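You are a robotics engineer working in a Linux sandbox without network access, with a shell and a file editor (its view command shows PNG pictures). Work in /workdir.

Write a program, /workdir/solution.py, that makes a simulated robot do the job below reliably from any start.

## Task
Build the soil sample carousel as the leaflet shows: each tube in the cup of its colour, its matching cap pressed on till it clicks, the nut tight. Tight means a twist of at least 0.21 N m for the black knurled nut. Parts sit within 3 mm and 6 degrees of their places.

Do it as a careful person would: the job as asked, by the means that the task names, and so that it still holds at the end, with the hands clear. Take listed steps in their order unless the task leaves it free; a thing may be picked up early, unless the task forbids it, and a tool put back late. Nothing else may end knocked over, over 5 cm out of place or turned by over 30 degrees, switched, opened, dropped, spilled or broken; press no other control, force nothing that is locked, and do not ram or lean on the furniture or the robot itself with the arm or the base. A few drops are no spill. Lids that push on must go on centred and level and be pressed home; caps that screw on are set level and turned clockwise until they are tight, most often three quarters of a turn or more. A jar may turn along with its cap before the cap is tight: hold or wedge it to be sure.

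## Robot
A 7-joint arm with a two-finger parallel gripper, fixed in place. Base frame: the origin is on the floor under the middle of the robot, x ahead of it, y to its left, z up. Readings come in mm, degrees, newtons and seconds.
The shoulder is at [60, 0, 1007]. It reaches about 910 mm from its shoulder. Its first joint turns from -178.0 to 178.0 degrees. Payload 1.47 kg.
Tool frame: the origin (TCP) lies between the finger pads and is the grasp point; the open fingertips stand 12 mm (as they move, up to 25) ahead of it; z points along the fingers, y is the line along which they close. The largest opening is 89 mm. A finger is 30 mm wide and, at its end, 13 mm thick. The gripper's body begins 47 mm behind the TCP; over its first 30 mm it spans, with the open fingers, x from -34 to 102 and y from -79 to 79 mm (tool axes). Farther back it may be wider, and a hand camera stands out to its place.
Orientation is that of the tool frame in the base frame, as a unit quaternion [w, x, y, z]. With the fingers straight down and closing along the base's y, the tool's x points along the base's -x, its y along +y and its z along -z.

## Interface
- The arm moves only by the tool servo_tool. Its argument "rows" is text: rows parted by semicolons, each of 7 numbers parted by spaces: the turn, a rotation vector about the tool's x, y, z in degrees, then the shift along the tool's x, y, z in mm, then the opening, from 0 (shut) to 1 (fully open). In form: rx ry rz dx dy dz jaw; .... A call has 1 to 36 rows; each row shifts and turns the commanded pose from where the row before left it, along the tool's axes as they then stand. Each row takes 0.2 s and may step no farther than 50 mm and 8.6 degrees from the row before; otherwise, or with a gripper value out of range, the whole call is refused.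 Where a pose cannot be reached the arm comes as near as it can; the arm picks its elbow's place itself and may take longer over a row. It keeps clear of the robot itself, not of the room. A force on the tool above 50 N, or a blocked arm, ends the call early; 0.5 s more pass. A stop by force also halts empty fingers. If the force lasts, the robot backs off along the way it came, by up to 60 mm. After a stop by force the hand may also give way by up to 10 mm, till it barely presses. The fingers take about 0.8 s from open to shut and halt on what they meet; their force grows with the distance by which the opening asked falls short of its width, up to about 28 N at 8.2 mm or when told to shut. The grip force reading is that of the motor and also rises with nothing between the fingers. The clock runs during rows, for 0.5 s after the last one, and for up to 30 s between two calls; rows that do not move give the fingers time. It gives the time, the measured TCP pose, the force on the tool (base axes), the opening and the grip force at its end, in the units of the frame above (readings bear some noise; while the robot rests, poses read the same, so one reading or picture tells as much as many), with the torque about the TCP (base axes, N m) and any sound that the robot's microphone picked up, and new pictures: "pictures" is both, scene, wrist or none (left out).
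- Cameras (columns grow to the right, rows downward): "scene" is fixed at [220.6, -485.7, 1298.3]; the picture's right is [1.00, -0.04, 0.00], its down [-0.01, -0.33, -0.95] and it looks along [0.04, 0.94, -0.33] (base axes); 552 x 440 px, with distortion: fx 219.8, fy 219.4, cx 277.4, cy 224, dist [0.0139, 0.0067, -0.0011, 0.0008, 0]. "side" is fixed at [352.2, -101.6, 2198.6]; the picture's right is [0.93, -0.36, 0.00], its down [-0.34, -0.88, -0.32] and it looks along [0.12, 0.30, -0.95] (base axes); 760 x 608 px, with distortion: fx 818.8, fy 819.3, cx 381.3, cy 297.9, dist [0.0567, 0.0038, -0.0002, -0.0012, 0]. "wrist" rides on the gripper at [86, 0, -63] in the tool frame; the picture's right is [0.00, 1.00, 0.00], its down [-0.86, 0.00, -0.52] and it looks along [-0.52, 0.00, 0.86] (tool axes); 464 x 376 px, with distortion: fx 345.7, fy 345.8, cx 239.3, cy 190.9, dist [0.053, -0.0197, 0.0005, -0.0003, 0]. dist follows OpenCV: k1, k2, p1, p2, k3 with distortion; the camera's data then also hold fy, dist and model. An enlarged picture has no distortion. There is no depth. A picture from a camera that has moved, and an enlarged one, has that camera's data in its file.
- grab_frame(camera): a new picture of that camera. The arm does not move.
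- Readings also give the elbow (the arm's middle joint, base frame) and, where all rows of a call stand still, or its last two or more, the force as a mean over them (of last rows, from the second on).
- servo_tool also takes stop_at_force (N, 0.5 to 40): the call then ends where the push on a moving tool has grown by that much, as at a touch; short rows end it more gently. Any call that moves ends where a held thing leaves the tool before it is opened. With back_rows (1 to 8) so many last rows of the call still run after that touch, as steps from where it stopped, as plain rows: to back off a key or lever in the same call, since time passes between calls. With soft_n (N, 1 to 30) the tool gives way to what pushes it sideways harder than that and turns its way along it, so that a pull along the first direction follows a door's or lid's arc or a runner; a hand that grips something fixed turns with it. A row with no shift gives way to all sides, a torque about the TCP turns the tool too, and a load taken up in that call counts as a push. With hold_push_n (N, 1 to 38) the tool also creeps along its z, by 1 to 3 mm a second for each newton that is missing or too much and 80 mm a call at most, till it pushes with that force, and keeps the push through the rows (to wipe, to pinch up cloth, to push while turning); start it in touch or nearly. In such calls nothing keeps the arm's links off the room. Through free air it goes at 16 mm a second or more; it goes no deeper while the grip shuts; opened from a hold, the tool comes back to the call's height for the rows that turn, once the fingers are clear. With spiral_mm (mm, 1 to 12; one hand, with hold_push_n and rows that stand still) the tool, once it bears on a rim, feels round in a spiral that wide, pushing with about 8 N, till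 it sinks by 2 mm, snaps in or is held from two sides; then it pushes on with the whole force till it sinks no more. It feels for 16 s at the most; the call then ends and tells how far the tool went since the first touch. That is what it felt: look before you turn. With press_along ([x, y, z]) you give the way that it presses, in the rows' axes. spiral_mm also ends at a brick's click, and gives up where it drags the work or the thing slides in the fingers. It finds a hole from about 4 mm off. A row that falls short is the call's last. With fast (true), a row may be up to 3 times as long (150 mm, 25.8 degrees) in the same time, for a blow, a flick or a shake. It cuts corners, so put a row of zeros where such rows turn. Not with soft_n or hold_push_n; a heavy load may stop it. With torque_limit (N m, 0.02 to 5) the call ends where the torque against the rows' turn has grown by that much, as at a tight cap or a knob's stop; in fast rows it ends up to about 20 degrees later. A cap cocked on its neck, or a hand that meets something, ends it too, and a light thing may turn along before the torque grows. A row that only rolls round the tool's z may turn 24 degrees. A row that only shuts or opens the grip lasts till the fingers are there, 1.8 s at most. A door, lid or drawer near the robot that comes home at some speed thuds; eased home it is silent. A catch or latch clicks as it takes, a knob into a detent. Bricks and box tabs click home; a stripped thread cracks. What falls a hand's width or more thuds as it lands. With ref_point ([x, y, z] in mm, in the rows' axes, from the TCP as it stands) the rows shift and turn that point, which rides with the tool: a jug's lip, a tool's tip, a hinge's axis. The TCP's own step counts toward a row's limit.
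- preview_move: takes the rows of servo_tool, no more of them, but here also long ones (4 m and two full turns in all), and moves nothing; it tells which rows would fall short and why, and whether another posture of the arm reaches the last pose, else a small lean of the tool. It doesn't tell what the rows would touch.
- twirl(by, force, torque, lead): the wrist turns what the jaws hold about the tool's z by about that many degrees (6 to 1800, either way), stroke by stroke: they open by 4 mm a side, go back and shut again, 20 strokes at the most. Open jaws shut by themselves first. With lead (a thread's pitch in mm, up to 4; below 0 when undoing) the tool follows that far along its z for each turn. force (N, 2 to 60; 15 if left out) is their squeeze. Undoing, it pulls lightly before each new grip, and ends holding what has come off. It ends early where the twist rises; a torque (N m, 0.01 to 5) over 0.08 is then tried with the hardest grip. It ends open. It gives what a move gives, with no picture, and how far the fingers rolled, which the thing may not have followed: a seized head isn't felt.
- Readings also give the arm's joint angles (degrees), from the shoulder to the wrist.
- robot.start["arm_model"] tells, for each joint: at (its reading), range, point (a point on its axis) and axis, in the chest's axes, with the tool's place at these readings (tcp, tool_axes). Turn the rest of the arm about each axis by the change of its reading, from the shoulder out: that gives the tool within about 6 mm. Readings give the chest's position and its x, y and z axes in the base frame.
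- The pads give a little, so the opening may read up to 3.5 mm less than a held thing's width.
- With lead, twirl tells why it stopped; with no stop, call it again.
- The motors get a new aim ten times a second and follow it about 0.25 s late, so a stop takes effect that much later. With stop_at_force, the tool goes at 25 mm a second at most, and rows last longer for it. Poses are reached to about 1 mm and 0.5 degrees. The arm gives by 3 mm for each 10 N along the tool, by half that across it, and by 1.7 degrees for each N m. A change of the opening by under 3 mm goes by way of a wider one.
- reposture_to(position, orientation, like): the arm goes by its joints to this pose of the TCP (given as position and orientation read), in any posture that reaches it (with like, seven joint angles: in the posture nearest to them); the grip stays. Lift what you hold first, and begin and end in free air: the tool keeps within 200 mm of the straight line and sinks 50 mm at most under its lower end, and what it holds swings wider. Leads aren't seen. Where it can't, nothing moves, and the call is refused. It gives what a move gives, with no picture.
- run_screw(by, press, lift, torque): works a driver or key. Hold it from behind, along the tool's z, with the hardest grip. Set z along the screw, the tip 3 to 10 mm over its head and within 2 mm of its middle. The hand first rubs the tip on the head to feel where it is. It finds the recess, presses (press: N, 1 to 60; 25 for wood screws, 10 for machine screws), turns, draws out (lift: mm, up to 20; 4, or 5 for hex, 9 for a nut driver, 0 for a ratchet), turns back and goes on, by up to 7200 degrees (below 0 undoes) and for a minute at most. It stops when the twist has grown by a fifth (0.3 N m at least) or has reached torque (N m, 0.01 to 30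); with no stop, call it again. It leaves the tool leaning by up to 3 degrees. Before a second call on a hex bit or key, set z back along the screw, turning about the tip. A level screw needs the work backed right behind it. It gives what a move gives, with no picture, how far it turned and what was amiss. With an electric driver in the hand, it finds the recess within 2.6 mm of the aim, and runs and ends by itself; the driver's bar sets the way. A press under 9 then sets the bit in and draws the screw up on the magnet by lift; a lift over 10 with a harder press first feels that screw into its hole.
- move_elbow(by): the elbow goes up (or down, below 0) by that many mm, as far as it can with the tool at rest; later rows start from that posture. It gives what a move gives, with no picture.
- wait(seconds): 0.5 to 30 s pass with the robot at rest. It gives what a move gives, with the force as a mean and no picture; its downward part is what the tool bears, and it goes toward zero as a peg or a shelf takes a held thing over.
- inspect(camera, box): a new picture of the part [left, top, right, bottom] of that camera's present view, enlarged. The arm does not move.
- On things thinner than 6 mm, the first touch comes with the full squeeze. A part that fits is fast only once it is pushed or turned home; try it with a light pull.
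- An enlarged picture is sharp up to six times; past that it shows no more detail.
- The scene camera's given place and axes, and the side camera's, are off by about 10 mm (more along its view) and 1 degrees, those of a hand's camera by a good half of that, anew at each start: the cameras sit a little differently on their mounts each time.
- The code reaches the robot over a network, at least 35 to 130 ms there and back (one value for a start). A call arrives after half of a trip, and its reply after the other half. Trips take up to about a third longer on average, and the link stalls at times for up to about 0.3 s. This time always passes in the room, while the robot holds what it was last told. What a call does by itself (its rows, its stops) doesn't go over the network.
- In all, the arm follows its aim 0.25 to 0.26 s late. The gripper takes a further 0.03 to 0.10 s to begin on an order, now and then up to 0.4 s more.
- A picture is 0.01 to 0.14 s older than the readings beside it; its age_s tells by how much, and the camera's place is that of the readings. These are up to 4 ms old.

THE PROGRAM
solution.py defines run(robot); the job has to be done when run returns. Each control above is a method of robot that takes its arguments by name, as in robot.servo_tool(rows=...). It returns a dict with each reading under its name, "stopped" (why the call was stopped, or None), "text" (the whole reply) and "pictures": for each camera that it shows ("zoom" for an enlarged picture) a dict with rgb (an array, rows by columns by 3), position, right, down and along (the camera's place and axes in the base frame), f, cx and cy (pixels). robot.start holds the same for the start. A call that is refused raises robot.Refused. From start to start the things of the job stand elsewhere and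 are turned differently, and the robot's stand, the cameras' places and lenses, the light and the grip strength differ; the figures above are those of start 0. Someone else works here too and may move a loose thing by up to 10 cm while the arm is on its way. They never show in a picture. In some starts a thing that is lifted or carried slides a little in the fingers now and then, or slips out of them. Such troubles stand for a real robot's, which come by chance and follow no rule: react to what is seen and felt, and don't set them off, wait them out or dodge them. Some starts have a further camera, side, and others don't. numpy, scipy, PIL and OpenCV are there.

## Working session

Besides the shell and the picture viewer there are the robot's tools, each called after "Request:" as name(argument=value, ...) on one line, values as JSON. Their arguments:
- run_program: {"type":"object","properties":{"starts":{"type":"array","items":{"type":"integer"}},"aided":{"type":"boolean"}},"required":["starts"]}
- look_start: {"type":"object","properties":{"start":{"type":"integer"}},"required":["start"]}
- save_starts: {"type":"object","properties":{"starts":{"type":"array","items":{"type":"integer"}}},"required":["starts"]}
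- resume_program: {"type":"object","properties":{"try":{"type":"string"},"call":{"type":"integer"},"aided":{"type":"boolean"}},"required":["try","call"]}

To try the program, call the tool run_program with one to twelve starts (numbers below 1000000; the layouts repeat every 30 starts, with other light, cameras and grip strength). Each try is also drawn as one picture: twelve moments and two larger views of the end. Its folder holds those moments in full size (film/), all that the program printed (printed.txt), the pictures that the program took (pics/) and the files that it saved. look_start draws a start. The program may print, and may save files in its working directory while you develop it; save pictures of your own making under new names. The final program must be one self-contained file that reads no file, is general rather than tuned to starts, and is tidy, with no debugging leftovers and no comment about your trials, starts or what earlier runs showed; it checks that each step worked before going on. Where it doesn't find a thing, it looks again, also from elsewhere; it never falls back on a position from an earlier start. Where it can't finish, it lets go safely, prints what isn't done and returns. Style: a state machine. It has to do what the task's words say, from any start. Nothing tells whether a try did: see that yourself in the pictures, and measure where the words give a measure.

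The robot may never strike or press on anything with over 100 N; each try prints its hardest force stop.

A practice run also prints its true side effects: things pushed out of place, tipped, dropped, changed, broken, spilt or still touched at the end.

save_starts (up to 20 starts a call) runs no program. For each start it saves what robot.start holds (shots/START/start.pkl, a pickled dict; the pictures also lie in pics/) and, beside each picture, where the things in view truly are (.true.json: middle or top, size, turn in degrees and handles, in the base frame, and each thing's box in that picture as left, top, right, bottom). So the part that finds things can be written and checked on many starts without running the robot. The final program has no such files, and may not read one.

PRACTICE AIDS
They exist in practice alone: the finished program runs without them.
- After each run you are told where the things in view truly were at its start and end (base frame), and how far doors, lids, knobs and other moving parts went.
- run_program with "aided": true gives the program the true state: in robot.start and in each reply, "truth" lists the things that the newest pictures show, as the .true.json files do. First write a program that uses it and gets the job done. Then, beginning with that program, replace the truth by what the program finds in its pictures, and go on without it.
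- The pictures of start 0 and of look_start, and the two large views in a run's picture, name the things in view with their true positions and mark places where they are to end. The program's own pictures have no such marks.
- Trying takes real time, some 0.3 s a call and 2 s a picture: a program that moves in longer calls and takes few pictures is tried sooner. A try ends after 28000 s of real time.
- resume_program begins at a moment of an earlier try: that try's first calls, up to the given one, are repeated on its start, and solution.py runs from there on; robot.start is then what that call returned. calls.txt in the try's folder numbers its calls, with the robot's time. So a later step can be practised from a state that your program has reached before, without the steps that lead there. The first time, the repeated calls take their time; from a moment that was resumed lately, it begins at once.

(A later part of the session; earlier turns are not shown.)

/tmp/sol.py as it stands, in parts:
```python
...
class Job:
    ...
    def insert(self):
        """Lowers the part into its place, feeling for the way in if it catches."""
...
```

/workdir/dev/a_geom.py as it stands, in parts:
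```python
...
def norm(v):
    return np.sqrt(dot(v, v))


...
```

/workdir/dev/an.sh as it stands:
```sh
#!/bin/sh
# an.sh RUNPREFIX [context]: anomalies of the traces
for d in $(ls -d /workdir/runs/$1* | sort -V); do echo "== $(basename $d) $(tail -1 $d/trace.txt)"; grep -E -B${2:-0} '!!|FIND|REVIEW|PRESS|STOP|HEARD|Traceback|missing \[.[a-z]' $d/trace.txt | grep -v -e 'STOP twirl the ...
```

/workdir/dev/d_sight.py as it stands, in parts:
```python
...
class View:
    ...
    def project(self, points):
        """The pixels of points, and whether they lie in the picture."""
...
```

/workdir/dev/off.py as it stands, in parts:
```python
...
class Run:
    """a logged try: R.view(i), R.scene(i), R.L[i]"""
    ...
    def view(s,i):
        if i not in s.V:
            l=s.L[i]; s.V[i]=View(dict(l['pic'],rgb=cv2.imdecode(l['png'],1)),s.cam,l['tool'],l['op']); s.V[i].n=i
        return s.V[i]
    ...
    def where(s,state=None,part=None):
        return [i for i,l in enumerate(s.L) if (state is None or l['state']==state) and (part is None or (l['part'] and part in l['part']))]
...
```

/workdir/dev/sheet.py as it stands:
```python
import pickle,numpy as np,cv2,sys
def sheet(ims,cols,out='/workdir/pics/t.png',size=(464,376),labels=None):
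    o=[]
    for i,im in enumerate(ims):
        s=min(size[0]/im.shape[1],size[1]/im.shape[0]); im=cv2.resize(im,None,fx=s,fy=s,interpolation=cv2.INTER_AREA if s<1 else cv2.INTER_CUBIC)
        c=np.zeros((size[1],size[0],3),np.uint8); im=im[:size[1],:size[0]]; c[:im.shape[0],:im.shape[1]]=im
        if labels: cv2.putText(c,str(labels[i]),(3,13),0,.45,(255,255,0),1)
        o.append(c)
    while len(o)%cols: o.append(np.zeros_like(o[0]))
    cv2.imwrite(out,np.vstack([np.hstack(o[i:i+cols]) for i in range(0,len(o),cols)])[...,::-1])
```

```bash
cd /workdir
grep -n -A60 'slipped' runs/016_start2/trace.txt | cut -c1-170 | sed -e 's/  */ /g' | head -70
```

```text
152: 724 c462 v79 carry blue cap cpu0.1 !! Trouble('the blue cap slipped out of the fingers')
153- 726 c464 v79 recover blue cap cpu0.0 
154- 726 c464 v79 choose blue cap cpu0.0 
155- FIND blue cap ([677.0, 160.0, 747.0], 180) truth ([677.0, 161.0, 747.0], 180)
156- 742 c478 v79 search blue cap cpu0.7 
157- 742 c478 v82 choose blue cap cpu2.1 pick [680.0, 149.0, 771.0, 100.0, 27.0] m13.5 spot [664.0, 140.0] slant 90 h280
158- sight e0.82 c0.98 n67 mark9.0 moved [-0.6, 1.9, -14.3] lean 0 err [-0.2, 1.3, -0.3] 0
159- 753 c484 v82 approach blue cap cpu0.2 
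160- 753 c484 v83 choose blue cap cpu0.1 pick [677.0, 162.0, 766.0, 80.0, 0.0] m13.2 
161- sight e0.92 c0.97 n96 mark9.0 moved [0.4, -1.5, 14.3] lean 180 err [0.2, -0.2, -0.3] 0
162- 759 c490 v83 approach blue cap cpu0.2 
163- 759 c490 v84 choose blue cap cpu2.0 pick [679.0, 149.0, 771.0, 100.0, 27.0] m13.5 spot [664.0, 140.0] slant 90 h280
164- sight e0.85 c0.98 n67 mark9.0 moved [-0.4, 1.3, -14.3] lean 0 err [-0.2, 1.1, -0.3] 0
165- 766 c495 v84 approach blue cap cpu0.3 
166- 766 c495 v85 choose blue cap cpu0.1 pick [677.0, 162.0, 766.0, 80.0, 0.0] m13.2 
167- sight e0.93 c0.97 n96 mark9.0 moved [0.4, -1.4, 14.3] lean 180 err [0.3, -0.3, -0.3] 0
168- 772 c501 v85 approach blue cap cpu0.2 
169- 772 c501 v86 choose blue cap cpu1.8 pick [679.0, 149.0, 771.0, 100.0, 27.0] m13.5 spot [664.0, 140.0] slant 90 h280
170- sight e0.82 c0.13 n98 mark9.0 moved [-0.1, 0.8, 0.0] lean 180 err [0.2, 0.5, -0.3] 0
171- 780 c506 v86 approach blue cap cpu0.1 !! Trouble('the blue cap is not where it was')
172- 781 c507 v87 recover blue cap cpu0.0 
173- 781 c507 v87 choose blue cap cpu0.0 
174- FIND blue cap ([678.0, 161.0, 747.0], 180) truth ([677.0, 161.0, 747.0], 180)
175- 797 c521 v87 search blue cap cpu0.7 
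176- 797 c521 v90 choose blue cap cpu2.6 pick [676.0, 173.0, 771.0, 280.0, 27.0] m13.5 spot [664.0, 116.0] slant 90 h260
177- sight e0.87 c0.13 n97 mark9.0 moved [-0.1, -0.9, 0.0] lean 180 err [0.6, -1.2, -0.3] 0
178- 814 c527 v90 approach blue cap cpu0.3 !! Trouble('the blue cap is not where it was')
179- 815 c528 v91 recover blue cap cpu0.0 
180- 815 c528 v91 choose blue cap cpu0.0 
181- FIND blue cap ([677.0, 161.0, 747.0], 180) truth ([677.0, 161.0, 747.0], 180)
182- 833 c542 v91 search blue cap cpu0.8 
183- 833 c542 v94 choose blue cap cpu2.1 pick [669.0, 170.0, 771.0, 310.0, 27.0] m12.5 spot [656.0, 164.0] slant 90 h270
184- sight e0.88 c0.12 n97 mark9.0 moved [0.7, -0.0, 0.0] lean 180 err [0.6, -0.5, -0.3] 0
185- 843 c548 v94 approach blue cap cpu0.1 !! Trouble('the blue cap is not where it was')
186- 844 c549 v95 recover blue cap cpu0.0 
187- 844 c549 v95 choose blue cap cpu0.0 
188- FIND blue cap ([677.0, 161.0, 747.0], 180) truth ([677.0, 161.0, 747.0], 180)
189- 861 c563 v95 search blue cap cpu0.8 
190- 861 c563 v98 choose blue cap cpu2.4 pick [673.0, 150.0, 771.0, 70.0, 27.0] m12.1 spot [664.0, 140.0] slant 90 h280
191- sight e0.81 c0.98 n67 mark9.0 moved [0.3, 1.1, -14.3] lean 0 err [0.6, 1.3, -0.3] 0
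192- 874 c569 v98 approach blue cap cpu0.2 
193- 874 c569 v99 choose blue cap cpu0.1 pick [678.0, 162.0, 766.0, 80.0, 0.0] m13.2 
194- sight e0.90 c0.97 n97 mark9.0 moved [-0.4, -1.3, 14.3] lean 180 err [0.2, -0.0, -0.3] 0
195- 879 c575 v99 approach blue cap cpu0.2 
196- 879 c575 v100 choose blue cap cpu2.4 pick [673.0, 150.0, 771.0, 70.0, 27.0] m12.1 spot [664.0, 140.0] slant 90 h280
197- sight e0.85 c0.98 n67 mark9.0 moved [0.1, 0.8, -14.3] lean 0 err [0.3, 0.7, -0.3] 0
198- 886 c580 v100 approach blue cap cpu0.2 
199- 886 c580 v101 choose blue cap cpu0.1 pick [677.0, 162.0, 766.0, 80.0, 0.0] m13.2 
200- sight e0.92 c0.97 n97 mark9.0 moved [-0.1, -0.8, 14.3] lean 180 err [0.2, -0.0, -0.3] 0
201- 892 c586 v101 approach blue cap cpu0.2 
202- 892 c586 v102 choose blue cap cpu2.3 pick [673.0, 150.0, 771.0, 70.0, 27.0] m12.1 spot [664.0, 140.0] slant 90 h280
203- sight e0.85 c0.98 n67 mark9.0 moved [0.4, 1.0, -14.3] lean 0 err [0.5, 1.0, -0.3] 0
204- 899 c591 v102 approach blue cap cpu0.2 
205- 899 c591 v103 choose blue cap cpu0.1 pick [678.0, 162.0, 766.0, 80.0, 0.0] m13.2 
206- sight e0.92 c0.97 n97 mark9.0 moved [-0.0, -1.4, 14.3] lean 180 err [0.5, -0.4, -0.3] 0
207- 905 c597 v103 approach blue cap cpu0.2 
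208- 905 c597 v104 choose blue cap cpu2.5 pick [673.0, 149.0, 771.0, 70.0, 27.0] m12.1 spot [664.0, 140.0] slant 90 h280
209- sight e0.81 c0.98 n67 mark9.0 moved [-0.0, 1.4, -14.3] lean 0 err [0.5, 1.0, -0.3] 0
210- 912 c602 v104 approach blue cap cpu0.2 
211- 912 c602 v105 choose blue cap cpu0.1 !! GiveUp('the blue cap has been tried too often')
212- 915 c603 v105 abandon blue cap cpu0.0 
```

```bash
cd /workdir && grep -n -A40 'purple cap slipped' runs/016_start18/trace.txt | cut -c1-170 | sed -e 's/  */ /g' | head -50; cat dev/off.py
```

```text
209:1330 c865 v182 carry purple cap cpu0.1 !! Trouble('the purple cap slipped out of the fingers')
210-1333 c867 v182 recover purple cap cpu0.0 
211-1333 c867 v182 choose purple cap cpu0.0 
212- FIND purple cap ([364.0, 382.0, 747.0], 180) truth ([364.0, 382.0, 747.0], 180)
213-1357 c886 v182 search purple cap cpu2.1 
214-1357 c886 v186 choose purple cap cpu3.4 pick [352.0, 385.0, 771.0, 350.0, 27.0] m2.5 spot [544.0, 196.0] slant 90 h320
215- sight e0.78 c0.98 n67 mark9.0 moved [0.3, -0.1, -14.3] lean 0 err [0.1, 0.3, 0.1] 0
216-1376 c893 v186 approach purple cap cpu0.4 
217-1376 c893 v187 choose purple cap cpu0.4 pick [364.0, 382.0, 767.0, 350.0, 0.0] m4.6 
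218- sight e0.99 c0.88 n97 mark9.0 moved [-0.5, -0.0, 14.3] lean 180 err [-0.4, 0.3, 0.1] 0
219-1382 c899 v187 approach purple cap cpu0.2 
220-1382 c899 v188 choose purple cap cpu3.5 pick [352.0, 384.0, 771.0, 350.0, 27.0] m2.3 spot [544.0, 196.0] slant 90 h320
221- sight e0.82 c0.98 n67 mark9.0 moved [0.3, 0.1, -14.3] lean 0 err [-0.1, 0.4, 0.1] 0
222-1390 c904 v188 approach purple cap cpu0.3 
223-1390 c904 v189 choose purple cap cpu0.4 pick [364.0, 382.0, 767.0, 350.0, 0.0] m4.4 
224- sight e0.99 c0.88 n96 mark9.0 moved [0.1, -0.1, 14.3] lean 180 err [-0.1, 0.3, 0.1] 0
225-1396 c910 v189 approach purple cap cpu0.3 
226-1396 c910 v190 choose purple cap cpu2.7 pick [352.0, 384.0, 771.0, 350.0, 27.0] m2.6 spot [544.0, 196.0] slant 90 h320
227- sight e0.79 c0.98 n66 mark9.0 moved [0.1, -0.1, -14.3] lean 0 err [-0.0, 0.2, 0.1] 0
228-1403 c915 v190 approach purple cap cpu0.3 
229-1403 c915 v191 choose purple cap cpu0.4 pick [364.0, 382.0, 767.0, 350.0, 0.0] m4.6 
230- sight e1.00 c0.88 n97 mark9.0 moved [-0.1, -0.2, 14.3] lean 180 err [-0.2, 0.0, 0.1] 0
231-1409 c921 v191 approach purple cap cpu0.3 
232-1409 c921 v192 choose purple cap cpu3.2 pick [352.0, 384.0, 771.0, 350.0, 27.0] m2.6 spot [544.0, 196.0] slant 90 h320
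233- sight e0.78 c0.98 n67 mark9.0 moved [0.3, 0.4, -14.3] lean 0 err [0.2, 0.4, 0.1] 0
234-1416 c926 v192 approach purple cap cpu0.3 
235-1416 c926 v193 choose purple cap cpu0.4 pick [364.0, 382.0, 767.0, 350.0, 0.0] m4.7 
236- sight e0.99 c0.97 n97 mark9.0 moved [-0.3, -0.4, 14.3] lean 180 err [-0.1, 0.1, 0.1] 0
237-1422 c932 v193 approach purple cap cpu0.3 
238-1422 c932 v194 choose purple cap cpu3.4 pick [352.0, 384.0, 771.0, 350.0, 27.0] m2.6 spot [544.0, 196.0] slant 90 h320
239- sight e0.79 c0.98 n67 mark9.0 moved [0.2, -0.1, -14.3] lean 0 err [0.2, -0.0, 0.1] 0
240-1430 c937 v194 approach purple cap cpu0.3 
241-1430 c937 v195 choose purple cap cpu0.3 pick [364.0, 382.0, 767.0, 350.0, 0.0] m4.7 
242- sight e0.98 c0.87 n97 mark9.0 moved [-0.2, 0.3, 14.3] lean 180 err [-0.1, 0.3, 0.1] 0
243-1436 c943 v195 approach purple cap cpu0.2 
244-1436 c943 v196 choose purple cap cpu3.5 pick [352.0, 384.0, 771.0, 350.0, 27.0] m2.6 spot [544.0, 196.0] slant 90 h320
245- sight e0.82 c0.98 n66 mark9.0 moved [0.6, -0.3, -14.3] lean 0 err [0.5, -0.0, 0.1] 0
246-1444 c948 v196 approach purple cap cpu0.3 
247-1444 c948 v197 choose purple cap cpu0.4 pick [364.0, 382.0, 767.0, 350.0, 0.0] m5.0 
248- sight e0.99 c0.97 n97 mark9.0 moved [-0.5, 0.4, 14.3] lean 180 err [0.0, 0.4, 0.1] 0
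249-1450 c954 v197 approach purple cap cpu0.2 
import pickle,sys,time,glob,json; sys.path.insert(0,'/workdir/dev')
from sheet import sheet
import types
_m=types.ModuleType('sol'); sys.modules['sol']=_m
_src=''.join(open(f).read() for f in sorted(glob.glob('/workdir/dev/[a-z]_*.py'))); open('/tmp/sol.py','w').write(_src)
exec(compile(_src,'/tmp/sol.py','exec'),_m.__dict__); globals().update({k:v for k,v in _m.__dict__.items() if not k.startswith('__')})
def quat(r): w,x,y,z=r['orientation']; return frame(r['position'],Rotation.from_quat([x,y,z,w]).as_matrix())
def survey(n):
    D=pickle.load(open(glob.glob('/workdir/runs/01[23]_start%d/log.pkl'%n)[0],'rb')); cam=Camera(D['start']['wrist'],quat(D['start']))
    return cam,[View(l['pic'],cam,l['tool'],l['op']) for l in D['log']]
STARTS=[0,1,2,3,6,8,9,11,12,13,15,16,18]
def short(n):
    return {'brass collar':'collar','white cup plate':'cup plate','grey guide plate':'guide plate','orange star keeper':'star','black knurled nut':'nut'}.get(n,n.replace(' sample tube',' tube').replace(' tube cap',' cap'))
def truth(n):
    T={}
    for f in glob.glob('/workdir/shots/%d/pics/*.true.json'%n):
        j=json.load(open(f)); j=j if isinstance(j,list) else j.get('things',j)
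        for t in j: T[short(t['name'])]=t
    return T
def draw(view,things,S=2,others=(),crop=None):
    im=cv2.resize(view.rgb,None,fx=S,fy=S,interpolation=cv2.INTER_CUBIC); P=[]
    for shape,pose in things:
        m=match_edges(shape,pose,view,others,1.0); pts=outline(shape.edges[m[0]],pose,view.eye)[0]; _,_,g,nz=misfit(shape,pose,view,m); ok=m[1].copy(); ok[ok]=abs(g)<.3+1.5*nz
        uv=(view.project(pts)[0]+.5)*S-.5; P.append(uv)
        for u,o in zip(uv,ok): cv2.circle(im,(int(round(u[0])),int(round(u[1]))),1,(0,255,255) if o else (255,0,255),-1)
    if crop and len(P[0]):
        c=(P[0].min(0)+P[0].max(0))/2; h=np.ptp(P[0],axis=0).max()*.5*crop+6; a=(c-h).clip(0).astype(int); b=(c+h).astype(int); im=im[a[1]:b[1],a[0]:b[0]]
    return im
def calibrated(n):
    cam,V=survey(n); sc=Scene(np.array([60,0,1007.])); cam.mount,cam.ground,sc.base.pose=pickle.load(open('/tmp/cal%d.pkl'%n,'rb')); return cam,V,sc
def centre(part,pose): return apply(pose,UP*part.shape.height/2)
class Run:
    """a logged try: R.view(i), R.scene(i), R.L[i]"""
    def __init__(s,name):
        s.dir=glob.glob('/workdir/runs/%s*'%name)[0] if not name.startswith('/') else name
        if '_start' in name and not name.startswith('/'): s.dir='/workdir/runs/'+name
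        s.D=pickle.load(open(s.dir+'/log.pkl','rb')); s.L=s.D['log']; s.cam=Camera(s.D['wrist'],quat(s.D['start'])); s.given=s.cam.mount
        s.cam.mount,s.cam.ground=s.D['end']['mount'],s.D['end']['ground']; s.V={}
    def view(s,i):
        if i not in s.V:
            l=s.L[i]; s.V[i]=View(dict(l['pic'],rgb=cv2.imdecode(l['png'],1)),s.cam,l['tool'],l['op']); s.V[i].n=i
        return s.V[i]
    def scene(s,i):
        l=s.L[i] if i is not None else s.D['end']; sc=Scene(np.array([60,0,1007.])); sc.base.pose=l['base'] if l['base'] is not None else s.D['end']['base']
        for p,(pose,f) in zip(sc.parts,l['parts']): p.pose,p.fitted=pose,f
        return sc
    def where(s,state=None,part=None):
        return [i for i,l in enumerate(s.L) if (state is None or l['state']==state) and (part is None or (l['part'] and part in l['part']))]
    def truth0(s):
        T={}
        for i in s.where('survey')[::-1]: T.update(s.L[i]['truth'])
        return T
def rr(x,n=1): return np.round(np.asarray(x,float),n).tolist()
```

```bash
cd /workdir/dev && cat sheet.py && cat > /tmp/a.py <<'E'
import sys; sys.path.insert(0,'/workdir/dev')
from off import *
ims=[]
def crop(v,c,half=30,S=6):
    uv=v.project(np.array(c,float))[0]; h=int(half*v.focal/norm(v.eye-c)); u,w=uv.astype(int)
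    im=v.rgb[max(w-h,0):w+h,max(u-h,0):u+h]; return cv2.resize(im,(300,300),interpolation=cv2.INTER_CUBIC)
R=Run('016_start2')
for i in (79,80,81,82,83,86): ims.append(crop(R.view(i),np.array([677,161,747.])))
R=Run('016_start18')
for i in (182,183,184,185,186,187): ims.append(crop(R.view(i),np.array([364,382,747.])))
i=R.where('approach','blue cap')[-1]; ims.append(crop(R.view(i),np.array(R.L[i]['truth']['blue cap']['centre'])))
cv2.imwrite('/workdir/pics/t.png',np.vstack([np.hstack(ims[:4]),np.hstack(ims[4:8]),np.hstack(ims[9:13])])[...,::-1])
print(R.view(0).size,R.view(0).focal)
E
export OMP_NUM_THREADS=1 OPENBLAS_NUM_THREADS=1; python /tmp/a.py
```

```text
import pickle,numpy as np,cv2,sys
def sheet(ims,cols,out='/workdir/pics/t.png',size=(464,376),labels=None):
    o=[]
    for i,im in enumerate(ims):
        s=min(size[0]/im.shape[1],size[1]/im.shape[0]); im=cv2.resize(im,None,fx=s,fy=s,interpolation=cv2.INTER_AREA if s<1 else cv2.INTER_CUBIC)
        c=np.zeros((size[1],size[0],3),np.uint8); im=im[:size[1],:size[0]]; c[:im.shape[0],:im.shape[1]]=im
        if labels: cv2.putText(c,str(labels[i]),(3,13),0,.45,(255,255,0),1)
        o.append(c)
    while len(o)%cols: o.append(np.zeros_like(o[0]))
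    cv2.imwrite(out,np.vstack([np.hstack(o[i:i+cols]) for i in range(0,len(o),cols)])[...,::-1])
[464 380] 352.3
```

View /workdir/pics/t.png

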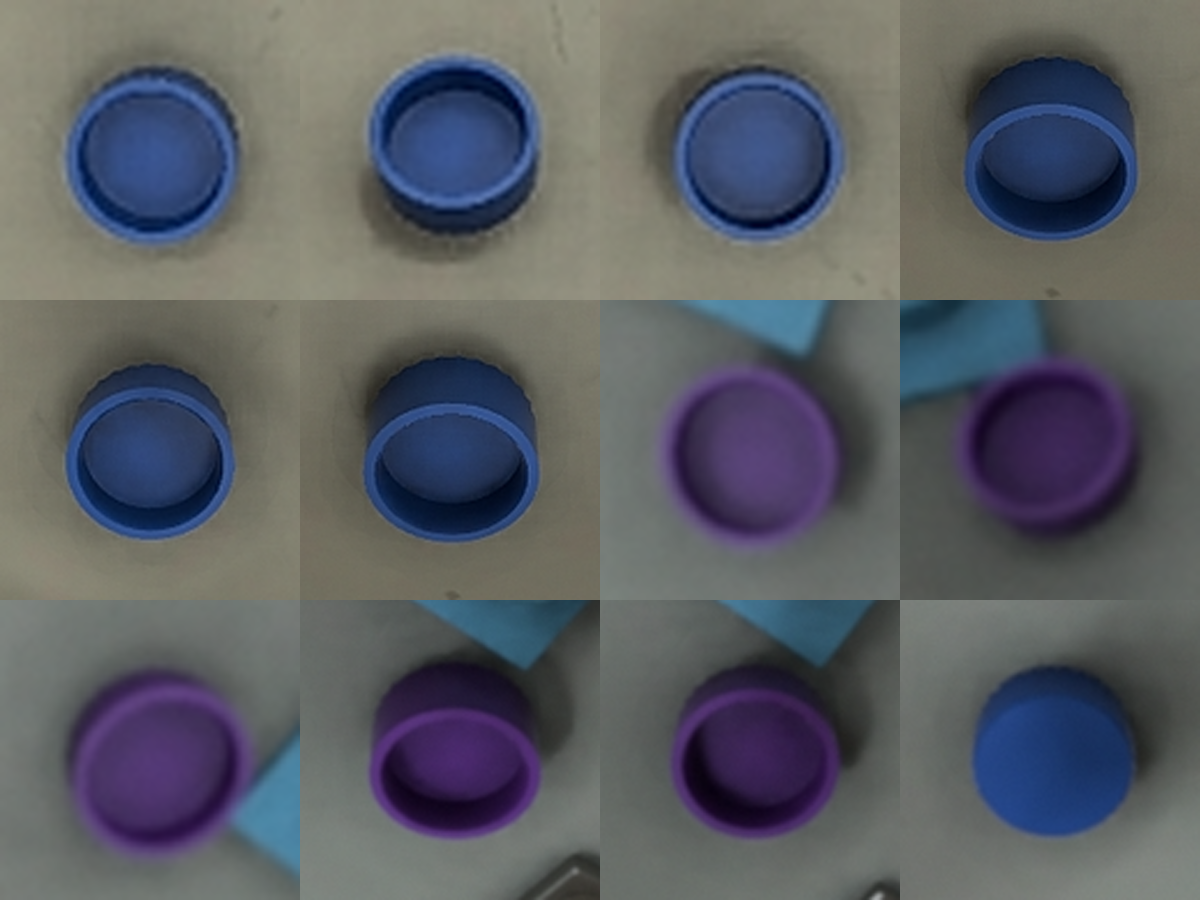

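```bash
cd /workdir && dev/an.sh 016_start6 1 200 | head -50; grep -n "tighten" -B8 -A3 runs/016_start6/trace.txt | cut -c1-260 | head -40
```

```text
== 016_start6 real 1515 cpu 111
 249 c171 v44 choose nut pick [504.0, 471.0, 770.0, 250.0, -10.0] m3.4 spot [216.0, 596.0] slant 0 h150
 STOP servo_tool short by 7.0 mm and 3.0 degrees)
chest axes: [[1.0, -0.0002, 0. [499.3, 467.0, 959.8]
 256 c172 v44 approach nut !! Trouble('a move ended early (None)')
 258 c174 v44 choose purple cap pick [514.0, 248.0, 767.0, 160.0, 0.0] m7.8 spot [568.0, 68.0] slant 0 h60
 STOP servo_tool lder); short by 14.0 mm and 0.0 degrees)
chest axes: [[1.0, 0.0, [498.6, 466.2, 974.1]
 263 c175 v44 approach purple cap !! Trouble('a move ended early (None)')
 264 c176 v44 choose nut pick [504.0, 471.0, 770.0, 250.0, -10.0] m3.4 spot [216.0, 596.0] slant 0 h150
 STOP servo_tool ulder); short by 8.0 mm and 3.0 degrees)
chest axes: [[1.0, 0.0, [499.9, 466.3, 974.1]
 268 c177 v44 approach nut !! Trouble('a move ended early (None)')
 416 c258 v52 align cup plate 
 PRESS at left 32.7 7 ['spiral_mm'] went [-0.5, -0.5, -36.5]: it sank and bears again, or is held from two sides; 
 713 c435 v74 approach yellow cap 
 722 c439 v75 grasp yellow cap op 0.0 f23 !! Trouble('the fingers did not close on the yellow cap')
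 725 c441 v75 choose yellow cap 
 FIND yellow cap ([403.0, 192.0, 747.0], 0) truth ([404.0, 192.0, 747.0], 0)
 969 c597 v94 align star 
 PRESS at left 17.5 7 ['spiral_mm'] went [-0.2, -0.5, -17.2]: it sank and bears again, or is held from two sides; 
 twirl 1080.0 [467.0, 367.8, 942.5] [0.0, -0.01, 0.0]
 STOP servo_tool ); short by 1.0 mm and 4.0 degrees)
chest axes: [[1.0, 0.0001, 0.0 [465.9, 367.9, 942.2]
1092 c632 v98 tighten nut !! Trouble('a move ended early (None)')
 STOP servo_tool oulder); short by 28.0 mm and 0.0 degrees)
chest axes: [[1.0, 0.0, [465.3, 367.4, 968.9]
1093 c633 v100 recover nut !! Trouble('a move ended early (None)')
 STOP servo_tool oulder); short by 18.0 mm and 0.0 degrees)
chest axes: [[1.0, 0.0, [464.1, 368.6, 978.0]
1094 c634 v100 recover nut !! Trouble('a move ended early (None)')
 STOP servo_tool oulder); short by 12.0 mm and 0.0 degrees)
chest axes: [[1.0, 0.0, [463.8, 368.9, 988.1]
1094 c635 v100 recover nut !! Trouble('a move ended early (None)')
 STOP servo_tool oulder); short by 18.0 mm and 0.0 degrees)
chest axes: [[1.0, 0.0, [463.2, 369.1, 1004.4]
1095 c636 v100 recover nut !! Trouble('a move ended early (None)')
 STOP servo_tool houlder); short by 7.0 mm and 0.0 degrees)
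chest axes: [[1.0, 0.0, [462.8, 368.8, 1016.7]
1096 c637 v100 recover nut !! Trouble('a move ended early (None)')
1097 c638 v100 choose nut 
 STOP servo_tool oulder); short by 13.0 mm and 0.0 degrees)
chest axes: [[1.0, 0.0, [462.2, 368.7, 1024.5]
1099 c640 v100 search nut !! Trouble('a move ended early (None)')
1100 c641 v100 choose nut 
 STOP servo_tool oulder); short by 18.0 mm and 0.0 degrees)
chest axes: [[1.0, 0.0, [460.7, 368.5, 1034.0]
1102 c643 v100 search nut !! Trouble('a move ended early (None)')
1102 c644 v100 choose nut 
 STOP servo_tool oulder); short by 15.0 mm and 0.0 degrees)
235-       hold ok=True e0.97 c0.71 d[-0.41, -0.02, -0.21] rot[-0.0, -0.1, 0.0] err [0.4, -0.5, 0.1] tilt 0
236-1015 c622 v97 align     nut         cpu0.2 
237-1017 c623 v98 insert    nut         cpu0.0 left -0.1 heard 
238-       twirl 1080.0 [467.0, 367.8, 942.5] [0.0, -0.01, 0.0]
239-       STOP servo_tool ); short by 1.0 mm and 4.0 degrees)
240-joints allow a turn about the tool's z of: [0.0, -350.0]
241-chest position: [-0.0, -0.0, 1006.9]
242-chest axes: [[1.0, 0.0001, 0.0 [465.9, 367.9, 942.2]
243:1092 c632 v98 tighten   nut         cpu0.4  !! Trouble('a move ended early (None)')
244-       STOP servo_tool oulder); short by 28.0 mm and 0.0 degrees)
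245-joints allow a turn about the tool's z of: [0.0, -350.0]
246-chest position: [-0.0, -0.0, 1006.9]
```

```bash
cd /workdir && ls runs/016_start6; head -c 1500 runs/016_start6/calls.txt; grep -n -i "reach" runs/016_start6/calls.txt | head -5 | cut -c1-400
```

```text
calls.txt
film
film.png
log.pkl
map.pkl
pics
printed.txt
solution.py
trace.txt
1 0.9 s servo_tool
2 6.2 s reposture_to
3 7.2 s wait
4 7.3 s inspect
5 8.6 s servo_tool
6 9.7 s wait
7 9.7 s inspect
8 11.1 s reposture_to
9 12.1 s wait
10 12.2 s inspect
11 13.4 s servo_tool
12 14.5 s wait
13 14.5 s inspect
14 16.0 s reposture_to
15 17.1 s wait
16 17.1 s inspect
17 18.3 s servo_tool
18 19.4 s wait
19 19.5 s inspect
20 21.4 s reposture_to
21 22.4 s wait
22 22.5 s inspect
23 23.7 s servo_tool
24 24.8 s wait
25 24.9 s inspect
26 27.1 s reposture_to
27 28.2 s wait
28 28.3 s inspect
29 30.1 s servo_tool
30 31.1 s wait
31 31.2 s inspect
32 33.9 s reposture_to
33 35.0 s wait
34 35.0 s inspect
35 37.0 s servo_tool
36 38.1 s wait
37 38.2 s inspect
38 40.6 s reposture_to
39 41.7 s wait
40 41.8 s inspect
41 43.5 s servo_tool
42 44.6 s wait
43 44.7 s inspect
44 46.4 s reposture_to
45 47.5 s wait
46 47.5 s inspect
47 48.8 s servo_tool
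48 49.9 s wait
49 49.9 s inspect
50 52.1 s reposture_to
51 53.1 s wait
52 53.2 s inspect
53 55.0 s servo_tool
54 56.1 s wait
55 56.2 s inspect
56 59.0 s reposture_to
57 60.0 s wait
58 60.1 s inspect
59 61.2 s servo_tool
60 62.2 s wait
61 62.3 s inspect
62 64.8 s reposture_to
63 65.9 s wait
64 65.9 s inspect
65 67.7 s servo_tool
66 68.8 s wait
67 68.9 s inspect
68 70.6 s reposture_to
69 71.7 s wait
70 71.8 s inspect
71 73.0 s servo_tool
72 74.0 s wait
73 74.1 s inspect
74 76.5 s reposture_to
75 77.6 s wait
76 77.7 s inspect
77 79.4 s servo_tool
78 80.5 s wait
79 80.6 s inspect
80 83.1 s reposture_to
81 84.1 s wait
82 84.2 s inspect
83 86.2 s
```

```bash
cd /workdir && sed -n 1,45p runs/016_start6/trace.txt | cut -c1-200 | sed -e 's/  */ /g'; grep -n 'STOP' -A1 runs/016_start13/trace.txt runs/016_start16/trace.txt | cut -c1-200 | grep -v twirl | head -20
```

```text
 97 c97 v0 survey cpu5.7 
 cal views 14 e0.95 mark 5.6
 149 c132 v32 calibrate cpu5.7 base [466.65, 367.51, 739.95] -45.02 mount [81.78, 4.24, -64.35]
 149 c132 v40 take_stock cpu52.1 missing [] clutter 4708
 149 c132 v40 choose purple tube cpu5.1 pick [412.0, 298.0, 817.0, 90.0, 0.0] m12.3 spot [552.0, 180.0] slant 0 h80
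 sight e0.95 c0.98 n175 mark9.0 moved [0.1, 0.3, 0.0] lean 0 err [-0.5, -0.1, 0.4] 0
 192 c139 v40 approach purple tube cpu0.4 
 202 c144 v41 grasp purple tube cpu0.0 op 25.9 f27
 hold ok=True e0.96 c0.89 d[-0.7, -0.05, 0.02] rot[0.0, -0.0, 0.3] err [0.4, -0.5, 0.1] tilt 0
 215 c152 v41 set_down purple tube cpu0.2 
 215 c152 v42 choose red tube cpu1.4 pick [372.0, 306.0, 770.0, 136.0, 20.0] m7.6 spot [336.0, 300.0] slant 0 h330
 sight e0.93 c0.99 n175 mark9.0 moved [0.2, 0.7, 0.6] lean 90 err [0.3, -0.2, -0.4] 0
 223 c158 v42 approach red tube cpu0.2 
 233 c163 v43 grasp red tube cpu0.0 op 25.1 f28
 hold ok=True e0.98 c0.98 d[-0.21, -0.03, -0.67] rot[-0.2, 0.0, 0.1] err [0.4, -0.1, -0.1] tilt 1
 249 c171 v43 set_down red tube cpu0.3 
 249 c171 v44 choose nut cpu3.1 pick [504.0, 471.0, 770.0, 250.0, -10.0] m3.4 spot [216.0, 596.0] slant 0 h150
 STOP servo_tool short by 7.0 mm and 3.0 degrees)
joints allow a turn about the tool's z of: [170.0, -180.0]
chest position: [-0.0, -0.0, 1006.9]
chest axes: [[1.0, -0.0002, 0. [499.3, 467.0, 959.8]
 256 c172 v44 approach nut cpu0.1 !! Trouble('a move ended early (None)')
 258 c174 v44 recover nut cpu0.0 
 258 c174 v44 choose purple cap cpu4.0 pick [514.0, 248.0, 767.0, 160.0, 0.0] m7.8 spot [568.0, 68.0] slant 0 h60
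 STOP servo_tool lder); short by 14.0 mm and 0.0 degrees)
joints allow a turn about the tool's z of: [170.0, -180.0]
chest position: [-0.0, -0.0, 1006.9]
chest axes: [[1.0, 0.0, [498.6, 466.2, 974.1]
 263 c175 v44 approach purple cap cpu0.0 !! Trouble('a move ended early (None)')
 264 c176 v44 recover purple cap cpu0.0 
 264 c176 v44 choose nut cpu2.7 pick [504.0, 471.0, 770.0, 250.0, -10.0] m3.4 spot [216.0, 596.0] slant 0 h150
 STOP servo_tool ulder); short by 8.0 mm and 3.0 degrees)
joints allow a turn about the tool's z of: [170.0, -180.0]
chest position: [-0.0, -0.0, 1006.9]
chest axes: [[1.0, 0.0, [499.9, 466.3, 974.1]
 268 c177 v44 approach nut cpu0.0 !! Trouble('a move ended early (None)')
 268 c178 v44 recover nut cpu0.0 
 268 c178 v44 choose purple cap cpu4.1 pick [514.0, 248.0, 767.0, 160.0, 0.0] m7.8 spot [568.0, 68.0] slant 0 h60
 sight e1.00 c0.98 n66 mark9.0 moved [0.3, 0.0, 0.0] lean 0 err [-0.1, -0.3, 0.1] 0
 283 c184 v44 approach purple cap cpu0.2 
 292 c189 v45 grasp purple cap cpu0.0 op 31.8 f28
 hold ok=True e1.00 c0.98 d[-0.32, -0.0, -0.1] rot[-0.0, -0.1, 0.0] err [0.8, 0.5, -0.7] tilt 0
 308 c198 v45 set_down purple cap cpu0.2 
 308 c198 v46 choose nut cpu2.2 pick [504.0, 471.0, 770.0, 250.0, -10.0] m3.4 spot [216.0, 596.0] slant 0 h150
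 sight e0.98 c0.90 n83 mark9.0 moved [-0.3, 0.1, 0.0] lean 0 err [-0.5, 0.3, -0.1] 0
runs/016_start13/trace.txt:10:       STOP servo_tool stopped in row 10: the held thing left the tool; the commanded pose is now the measured one [607.8, -241.1, 962.5]
runs/016_start13/trace.txt-11- 192 c144 v41 set_down  yellow tube cpu0.1  !! Trouble('the yellow tube slipped out of the fingers')
--
runs/016_start13/trace.txt:54:       STOP servo_tool stopped in row 7: the held thing left the tool; the commanded pose is now the measured one [407.7, 364.6, 907.1]
runs/016_start13/trace.txt-55- 388 c264 v56 set_down  yellow tube cpu0.3  !! Trouble('the yellow tube slipped out of the fingers')
--
runs/016_start13/trace.txt:98:       STOP servo_tool stopped in row 8: the held thing left the tool; the commanded pose is now the measured one [538.9, -120.0, 995.0]
runs/016_start13/trace.txt-99- 599 c404 v77 carry     collar      cpu0.0  !! Trouble('the collar slipped out of the fingers')
--
runs/016_start13/trace.txt:102:       STOP servo_tool t's body; short by 15.0 mm and 7.0 degrees)
runs/016_start13/trace.txt-103-joints allow a turn about the tool's z of: [0.0, -260.0]
--
--
runs/016_start16/trace.txt:246:       STOP servo_tool shoulder); short by 0.0 mm and 7.0 degrees)
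runs/016_start16/trace.txt-247-joints allow a turn about the tool's z of: [0.0, -350.0]
--
```

```bash
cd /workdir && sed -n 5,125p runs/016_start13/trace.txt | grep -v -e '^chest' -e ' recover ' | cut -c1-170 | sed -e 's/  */ /g' -e 's/ cpu[0-9.]*//' | awk 'NR<22 || NR>36'
```

```text
 139 c132 v40 choose yellow tube pick [596.0, -273.0, 780.0, 91.0, 10.0] m6.5 spot [672.0, -44.0] slant 0 h260
 sight e0.86 c0.99 n175 mark9.0 moved [-0.1, 0.2, -0.1] lean 81 err [-0.4, 0.3, -0.2] 0
 180 c138 v40 approach yellow tube 
 190 c143 v41 grasp yellow tube op 25.4 f28
 HEARD thud
 STOP servo_tool stopped in row 10: the held thing left the tool; the commanded pose is now the measured one [607.8, -241.1, 962.5]
 192 c144 v41 set_down yellow tube !! Trouble('the yellow tube slipped out of the fingers')
 194 c146 v41 choose yellow tube 
 FIND yellow tube ([580.0, -191.0, 759.0], 81) truth ([580.0, -190.0, 759.0], 80)
 212 c160 v41 search yellow tube 
 212 c160 v44 choose blue cap pick [408.0, -115.0, 766.0, 30.0, 0.0] m10.8 spot [672.0, -28.0] slant 0 h100
 sight e0.99 c0.98 n67 mark9.0 moved [-0.1, -0.3, 0.0] lean 0 err [-0.3, -0.4, -0.4] 0
 224 c166 v44 approach blue cap 
 234 c171 v45 grasp blue cap op 31.0 f28
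 hold ok=True e1.00 c0.92 d[-0.75, -0.01, 0.04] rot[0.0, 0.3, 0.1] err [-0.2, 0.2, -0.8] tilt 0
 250 c180 v45 set_down blue cap 
 250 c180 v46 choose yellow tube pick [590.0, -220.0, 776.0, 109.0, 10.0] m8.5 spot [720.0, 60.0] slant -90 h90
 sight e0.93 c0.99 n130 mark9.0 moved [0.9, -0.6, 1.9] lean 82 err [0.1, -1.4, 1.2] 0
 258 c186 v46 approach yellow tube 
 268 c191 v47 grasp yellow tube op 25.1 f28
 hold ok=True e1.00 c1.00 d[-3.85, -0.04, 6.69] rot[1.7, 28.9, 0.4] err [-0.3, 2.7, -4.4] tilt 89
 hold ok=True e1.00 c1.00 d[0.01, 0.01, 0.02] rot[-0.0, 0.0, 0.0] err [-3.3, 3.2, -2.7] tilt 60
 384 c262 v55 set_down yellow tube !! Trouble('the spot is not free')
 HEARD thud
 STOP servo_tool stopped in row 7: the held thing left the tool; the commanded pose is now the measured one [407.7, 364.6, 907.1]
 388 c264 v56 set_down yellow tube !! Trouble('the yellow tube slipped out of the fingers')
 390 c266 v56 choose yellow tube 
 FIND yellow tube ([512.0, 369.0, 753.0], 91) truth ([512.0, 369.0, 753.0], 90)
 407 c279 v56 search yellow tube 
 407 c279 v59 choose yellow tube pick [520.0, 338.0, 771.0, 105.0, 20.0] m12.2 spot [496.0, 252.0] slant 0 h90
 sight e0.87 c0.98 n175 mark9.0 moved [0.0, 0.3, -2.0] lean 89 err [-0.3, 0.6, -1.0] 0
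 418 c285 v59 approach yellow tube 
 428 c290 v60 grasp yellow tube op 0.0 f12 !! Trouble('the yellow tube slipped out of the fingers')
 430 c292 v60 choose yellow tube 
 FIND yellow tube ([521.0, 352.0, 753.0], 91) truth ([521.0, 351.0, 753.0], 90)
 446 c306 v60 search yellow tube 
 446 c306 v63 choose yellow tube pick [526.0, 320.0, 770.0, 100.0, 20.0] m12.0 spot [496.0, 252.0] slant 0 h90
 sight e0.86 c0.99 n175 mark9.0 moved [0.1, 0.1, -1.9] lean 89 err [0.0, 0.8, -1.1] 0
 456 c312 v63 approach yellow tube 
 464 c316 v64 grasp yellow tube op 0.2 f23 !! Trouble('the fingers did not close on the yellow tube')
 467 c318 v64 choose yellow tube 
 FIND yellow tube ([476.0, 386.0, 753.0], 91) truth ([476.0, 386.0, 753.0], 90)
 485 c332 v64 search yellow tube 
 485 c332 v67 choose yellow tube pick [501.0, 365.0, 770.0, 141.0, 20.0] m13.4 spot [400.0, 340.0] slant 0 h100
 sight e0.88 c0.99 n175 mark9.0 moved [0.2, 0.3, -1.4] lean 89 err [-0.3, -0.0, -0.5] 0
 493 c338 v67 approach yellow tube 
 503 c343 v68 grasp yellow tube op 25.5 f27
 hold ok=False e0.91 c0.32 d[0.0, 0.0, 0.0] rot[0.0, 0.0, 0.0] err [-0.2, 0.1, -0.2] tilt 1
 518 c351 v68 set_down yellow tube 
 518 c351 v69 choose yellow tube 
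 FIND yellow tube ([400.0, 341.0, 777.0], 0) truth ([400.0, 341.0, 777.0], 0)
 537 c365 v69 search yellow tube 
 537 c365 v72 choose collar pick [648.0, -122.0, 767.0, 170.0, 0.0] m12.8 
 sight e0.81 c0.97 n75 mark9.0 moved [0.1, 0.4, 0.0] lean 0 err [0.0, 0.5, -0.0] 0
 547 c371 v72 approach collar 
 557 c376 v73 grasp collar op 0.0 f23 !! Trouble('the collar slipped out of the fingers')
 559 c378 v73 choose collar 
 FIND collar ([641.0, -131.0, 744.0], 0) truth ([641.0, -131.0, 744.0], 0)
 577 c392 v73 search collar 
 577 c392 v76 choose collar pick [641.0, -131.0, 767.0, 180.0, 0.0] m12.7 
 sight e0.77 c0.97 n75 mark9.0 moved [-0.4, 0.3, 0.0] lean 0 err [-0.4, 0.7, -0.0] 0
 587 c398 v76 approach collar 
 597 c403 v77 grasp collar op 27.7 f28
 HEARD thud
 STOP servo_tool stopped in row 8: the held thing left the tool; the commanded pose is now the measured one [538.9, -120.0, 995.0]
 599 c404 v77 carry collar !! Trouble('the collar slipped out of the fingers')
 601 c406 v77 choose collar 
 STOP servo_tool t's body; short by 15.0 mm and 7.0 degrees)
joints allow a turn about the tool's z of: [0.0, -260.0]
 618 c417 v77 search collar !! Trouble('a move ended early (None)')
 619 c418 v79 choose collar 
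 FIND collar ([638.0, -124.0, 744.0], 0) truth ([638.0, -124.0, 744.0], 0)
 646 c438 v79 search collar 
 646 c438 v83 choose collar pick [638.0, -124.0, 767.0, 180.0, 0.0] m10.6 
 sight e0.86 c0.97 n73 mark9.0 moved [0.3, 0.2, 0.0] lean 0 err [-0.1, 0.6, -0.0] 0
 654 c444 v83 approach collar 
 664 c449 v84 grasp collar op 27.9 f28
 668 c452 v84 carry collar 
 hold ok=True e0.98 c0.97 d[-0.27, -0.0, 0.01] rot[0.0, -0.1, 0.0] err [0.0, 0.1, -0.0] tilt 0
 670 c455 v84 align collar 
 674 c456 v85 insert collar left -0.7 heard 
 677 c458 v85 release collar 
 fitted collar e0.90 c0.87 n63 off [-0.2, 0.4, 1.0]
 679 c461 v85 check collar off [-0.2, 0.4, 1.0] yaw 0.0 lean 0.0
 679 c461 v86 choose cup plate pick [616.0, 169.0, 792.0, 140.0, 0.0] m12.8 
 sight e0.95 c0.99 n524 mark9.0 moved [-0.1, -0.4, 0.0] lean 0 err [0.3, 0.3, -0.5] -0
 688 c467 v86 approach cup plate 
 698 c472 v87 grasp cup plate op 23.5 f27
```

```bash
cd /workdir && for s in 15 18 16; do echo == $s; grep -E ' choose | take_stock|FIND|!!' runs/016_start$s/trace.txt | cut -c1-150 | sed -e 's/  */ /g' | head -$([ $s = 16 ] && echo 14 || echo 30); done; cat dev/tstock.py
```

```text
== 15
 150 c132 v40 take_stock cpu55.0 missing [] clutter 4544
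 150 c132 v40 choose yellow tube cpu3.3 pick [420.0, 391.0, 823.0, 150.0, 0.0] m12.7 spot [544.0, 260.0] slant 0 h90
 216 c152 v42 choose purple cap cpu3.2 pick [423.0, 482.0, 767.0, 300.0, 0.0] m12.8 spot [376.0, 468.0] slant 0 h110
 260 c172 v44 choose collar cpu0.6 pick [305.0, 492.0, 767.0, 220.0, 0.0] m9.8 
 302 c196 v47 choose cup plate cpu0.2 pick [360.0, 591.0, 792.0, 130.0, 0.0] m13.5 
 343 c219 v50 choose guide plate cpu0.4 pick [657.0, 304.0, 787.0, 100.0, 0.0] m13.4 
 383 c242 v53 choose yellow tube cpu0.4 pick [544.0, 260.0, 817.0, 90.0, 0.0] m12.8 
 420 c267 v56 choose green tube cpu1.1 pick [188.0, 725.0, 817.0, 260.0, -10.0] m11.4 spot [256.0, 588.0] slant 0 h150
 457 c287 v58 choose green tube cpu0.3 pick [256.0, 588.0, 817.0, 0.0, 0.0] m13.4 
 497 c310 v61 choose nut cpu3.7 pick [475.0, 242.0, 769.0, 130.0, 0.0] m11.8 spot [608.0, 244.0] slant 0 h80
 537 c330 v63 choose red cap cpu3.7 pick [398.0, 304.0, 770.0, 110.0, 20.0] m8.6 spot [320.0, 532.0] slant 0 h170
 573 c350 v65 choose blue tube cpu0.4 
 676 c447 v95 take_stock blue tube cpu34.4 missing [] clutter 991
 676 c447 v95 choose blue tube cpu1.1 
 708 c448 v95 survey blue tube cpu0.1 !! Trouble('there is no clear way')
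 709 c449 v95 choose nut cpu0.0 
 805 c545 v125 take_stock nut cpu42.2 missing [] clutter 1095
 805 c545 v125 choose blue tube cpu1.1 
 836 c546 v125 survey blue tube cpu0.2 !! Trouble('there is no clear way')
 837 c547 v125 choose nut cpu0.0 
 929 c643 v155 take_stock nut cpu58.3 missing [] clutter 929
 929 c643 v155 choose blue tube cpu1.3 
 961 c644 v155 survey blue tube cpu0.2 !! Trouble('there is no clear way')
 962 c645 v155 choose nut cpu0.0 
 962 c645 v155 survey nut cpu0.0 !! GiveUp('a part cannot be found or taken')
== 18
 148 c132 v40 take_stock cpu91.2 missing [] clutter 3718
 148 c132 v40 choose purple tube cpu2.1 pick [562.0, 554.0, 817.0, 260.0, -20.0] m12.6 spot [528.0, 180.0] slant 0 h110
 215 c152 v42 choose yellow cap cpu2.6 pick [543.0, 500.0, 769.0, 220.0, -10.0] m9.7 spot [640.0, 228.0] slant 0 h100
 253 c172 v44 choose purple cap cpu3.6 pick [411.0, 460.0, 771.0, 160.0, -34.0] m3.6 spot [88.0, 628.0] slant 0 h190
 289 c192 v46 choose collar cpu0.4 pick [558.0, 251.0, 767.0, 220.0, 0.0] m12.4 
 329 c216 v49 choose cup plate cpu0.4 pick [364.0, 619.0, 792.0, 0.0, 0.0] m11.9 
 391 c240 v52 choose guide plate cpu0.3 pick [655.0, 353.0, 787.0, 80.0, 0.0] m11.7 
 433 c263 v55 choose yellow tube cpu0.4 pick [450.0, 502.0, 817.0, 150.0, 0.0] m12.9 
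 470 c287 v58 choose green tube cpu0.2 pick [258.0, 580.0, 817.0, 140.0, 0.0] m13.3 
 506 c311 v61 choose blue tube cpu0.3 pick [287.0, 533.0, 817.0, 0.0, 0.0] m13.0 
 546 c335 v64 choose purple tube cpu0.2 pick [528.0, 180.0, 817.0, 80.0, 0.0] m12.5 
 590 c360 v67 choose blue cap cpu3.1 pick [374.0, 336.0, 767.0, 350.0, 0.0] m8.8 spot [392.0, 308.0] slant 0 h80
 629 c380 v69 choose red tube cpu0.4 
 727 c477 v99 take_stock red tube cpu30.0 missing [] clutter 991
 727 c477 v99 choose red tube cpu0.7 
 758 c478 v99 survey red tube cpu0.2 !! Trouble('there is no clear way')
 759 c479 v99 choose nut cpu0.0 
 FIND star ([820.0, 214.0, 750.0], 0) truth ([825.0, 217.0, 750.0], 0)
 859 c575 v129 take_stock nut cpu29.6 missing [] clutter 963
 859 c575 v129 choose red tube cpu0.9 
 890 c576 v129 survey red tube cpu0.2 !! Trouble('there is no clear way')
 891 c577 v129 choose nut cpu0.0 
 983 c673 v159 take_stock nut cpu29.2 missing [] clutter 846
 983 c673 v159 choose red tube cpu1.0 pick [367.0, 508.0, 770.0, -123.0, 20.0] m12.5 spot [368.0, 508.0] slant 0 h150
1048 c692 v161 choose red tube cpu0.2 pick [368.0, 508.0, 817.0, 160.0, 0.0] m13.2 
1064 c702 v162 grasp red tube cpu0.0 op 0.0 f20 !! Trouble('the red tube slipped out of the fingers')
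1066 c704 v162 choose red tube cpu0.0 
 FIND red tube ([383.0, 552.0, 753.0], 92) truth ([383.0, 553.0, 753.0], 90)
1082 c718 v165 choose red tube cpu0.4 pick [372.0, 527.0, 776.0, -113.0, 0.0] m13.0 spot [376.0, 524.0] slant 90 h350
1119 c737 v167 choose red tube cpu0.5 pick [344.0, 530.0, 771.0, -10.0, 20.0] m12.5 spot [344.0, 532.0] slant 0 h150
== 16
 141 c132 v40 take_stock cpu56.2 missing [] clutter 4952
 141 c132 v40 choose yellow tube cpu1.4 pick [315.0, 207.0, 817.0, 80.0, -10.0] m10.9 spot [592.0, 204.0] slant 0 h100
 207 c152 v42 choose yellow cap cpu2.2 pick [362.0, 68.0, 769.0, 50.0, -10.0] m10.5 spot [616.0, -20.0] slant 0 h290
 251 c173 v44 choose green cap cpu1.3 pick [343.0, -98.0, 770.0, 40.0, -20.0] m10.7 spot [352.0, -268.0] slant 0 h30
 285 c191 v46 choose purple cap cpu1.1 pick [292.0, 45.0, 771.0, 190.0, 27.0] m10.7 spot [552.0, -220.0] slant 0 h80
 322 c211 v48 choose red cap cpu2.1 pick [416.0, 172.0, 767.0, 290.0, 0.0] m9.0 spot [624.0, 276.0] slant 0 h220
 362 c231 v50 choose collar cpu0.8 pick [625.0, 79.0, 767.0, 60.0, 0.0] m12.5 
 399 c254 v53 choose cup plate cpu0.5 pick [487.0, 286.0, 792.0, 90.0, 0.0] m12.3 
 434 c277 v56 choose guide plate cpu0.6 pick [508.0, -96.0, 787.0, 40.0, 0.0] m11.9 
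 472 c300 v59 choose yellow tube cpu0.4 pick [592.0, 204.0, 817.0, 80.0, 0.0] m13.0 
 508 c324 v62 choose green tube cpu0.5 pick [513.0, 427.0, 817.0, 110.0, 0.0] m13.4 
 546 c348 v65 choose purple tube cpu1.3 pick [295.0, 427.0, 817.0, 0.0, 0.0] m12.4 spot [448.0, 476.0] slant 0 h120
 559 c354 v65 approach purple tube cpu0.2 !! Trouble('the purple tube is not where it was')
 560 c355 v66 choose purple tube cpu0.0 
"""offline take_stock + plan on logged surveys"""
from off import *
import multiprocessing as mp
class FakeArm(Arm):
    def __init__(s): s.shoulder=np.array([60,0,1007.]); s.aim=tool_frame(np.array([400,300,1100,220,0.]))
def stock(name):
    R=Run(name); n=R.where('calibrate')[0]; V=[R.view(i) for i in range(n)]; T=R.truth0(); sc=R.scene(None); t0=time.time()
    for p in sc.parts: p.pose=None; p.fitted=False
    cloud=np.vstack([apply(a.pose,depth_points(a,b)) for a,b in zip(V[::2],V[1::2])]); out=[]
    for p in sorted(sc.loose,key=lambda p:(p.kind=='tube',-p.shape.radius)):
        sc.find(p,V); t=T.get(p.name)
        if p.pose is None: out.append(p.name+' NONE')
        elif t and (norm(centre(p,p.pose)-t['centre'])>(6 if p.name=='star' else 2.5) or (abs(lean_of(p.pose)-t['tilt'])>4 and p.name!='collar') or (p.shape.symmetry and abs(wrap(yaw_of(p.pose)-t['yaw']))>4)): out.append('%s err%s lean%.0f/%s'%(p.name,rr(centre(p,p.pose)-t['centre']),lean_of(p.pose),t['tilt']))
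    sc.map_clutter(cloud); sc.map_table(V); pickle.dump(sc,open('/tmp/sc_%s.pkl'%name,'wb')); print(name,'%.0fs'%(time.time()-t0),'clutter',len(sc.clutter),out,flush=True)
def plan(name):
    sc=pickle.load(open('/tmp/sc_%s.pkl'%name,'rb')); pl=Planner(FakeArm(),sc); out=[]; t0=time.time()
    im=np.zeros((400,400,3),np.uint8); px=lambda p:(int(200-(p[1]-sc.spindle[1])/3),int(200-(p[0]-sc.spindle[0])/3))
    for p in sc.floor_space: cv2.circle(im,px(p),2,(90,90,90),-1)
    for p in sc.clutter[np.argsort(sc.clutter[:,2])]: h=min(255,int((p[2]-740)*1.5)); cv2.circle(im,px(p),1,(h,60,255-h),-1)
    for p in sc.obstacles()[len(sc.clutter):]: cv2.circle(im,px(p),0,(255,255,255),-1)
    for _ in range(40):
        if not sc.loose: break
        e=pl.next_errand()
        if e is None: out.append('STUCK '+sc.loose[0].name); break
        if e.fitting: e.part.fitted=True; e.part.pose=sc.place_of(e.part); out+=['(%s m%.0f)'%(e.part.name,e.merit)] if e.merit<5 else []
        else:
            cv2.arrowedLine(im,px(e.pick),px(e.spot),(0,255,0),1); out.append('%s t%d m%.0f'%(e.part.name,e.pick[4],e.merit))
            e.part.pose=levelled(tool_frame(pl.setting_down(e,e.spot,[e.heading])[0])@e.hold)
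    print(name,'%.0fs'%(time.time()-t0),', '.join(out),flush=True); return im
if __name__=='__main__':
    names=sys.argv[2:]
    with mp.Pool(2) as p:
        if 's' in sys.argv[1]: p.map(stock,names,1)
        if 'p' in sys.argv[1]: sheet(p.map(plan,names,1),4,size=(400,400),labels=names)
```

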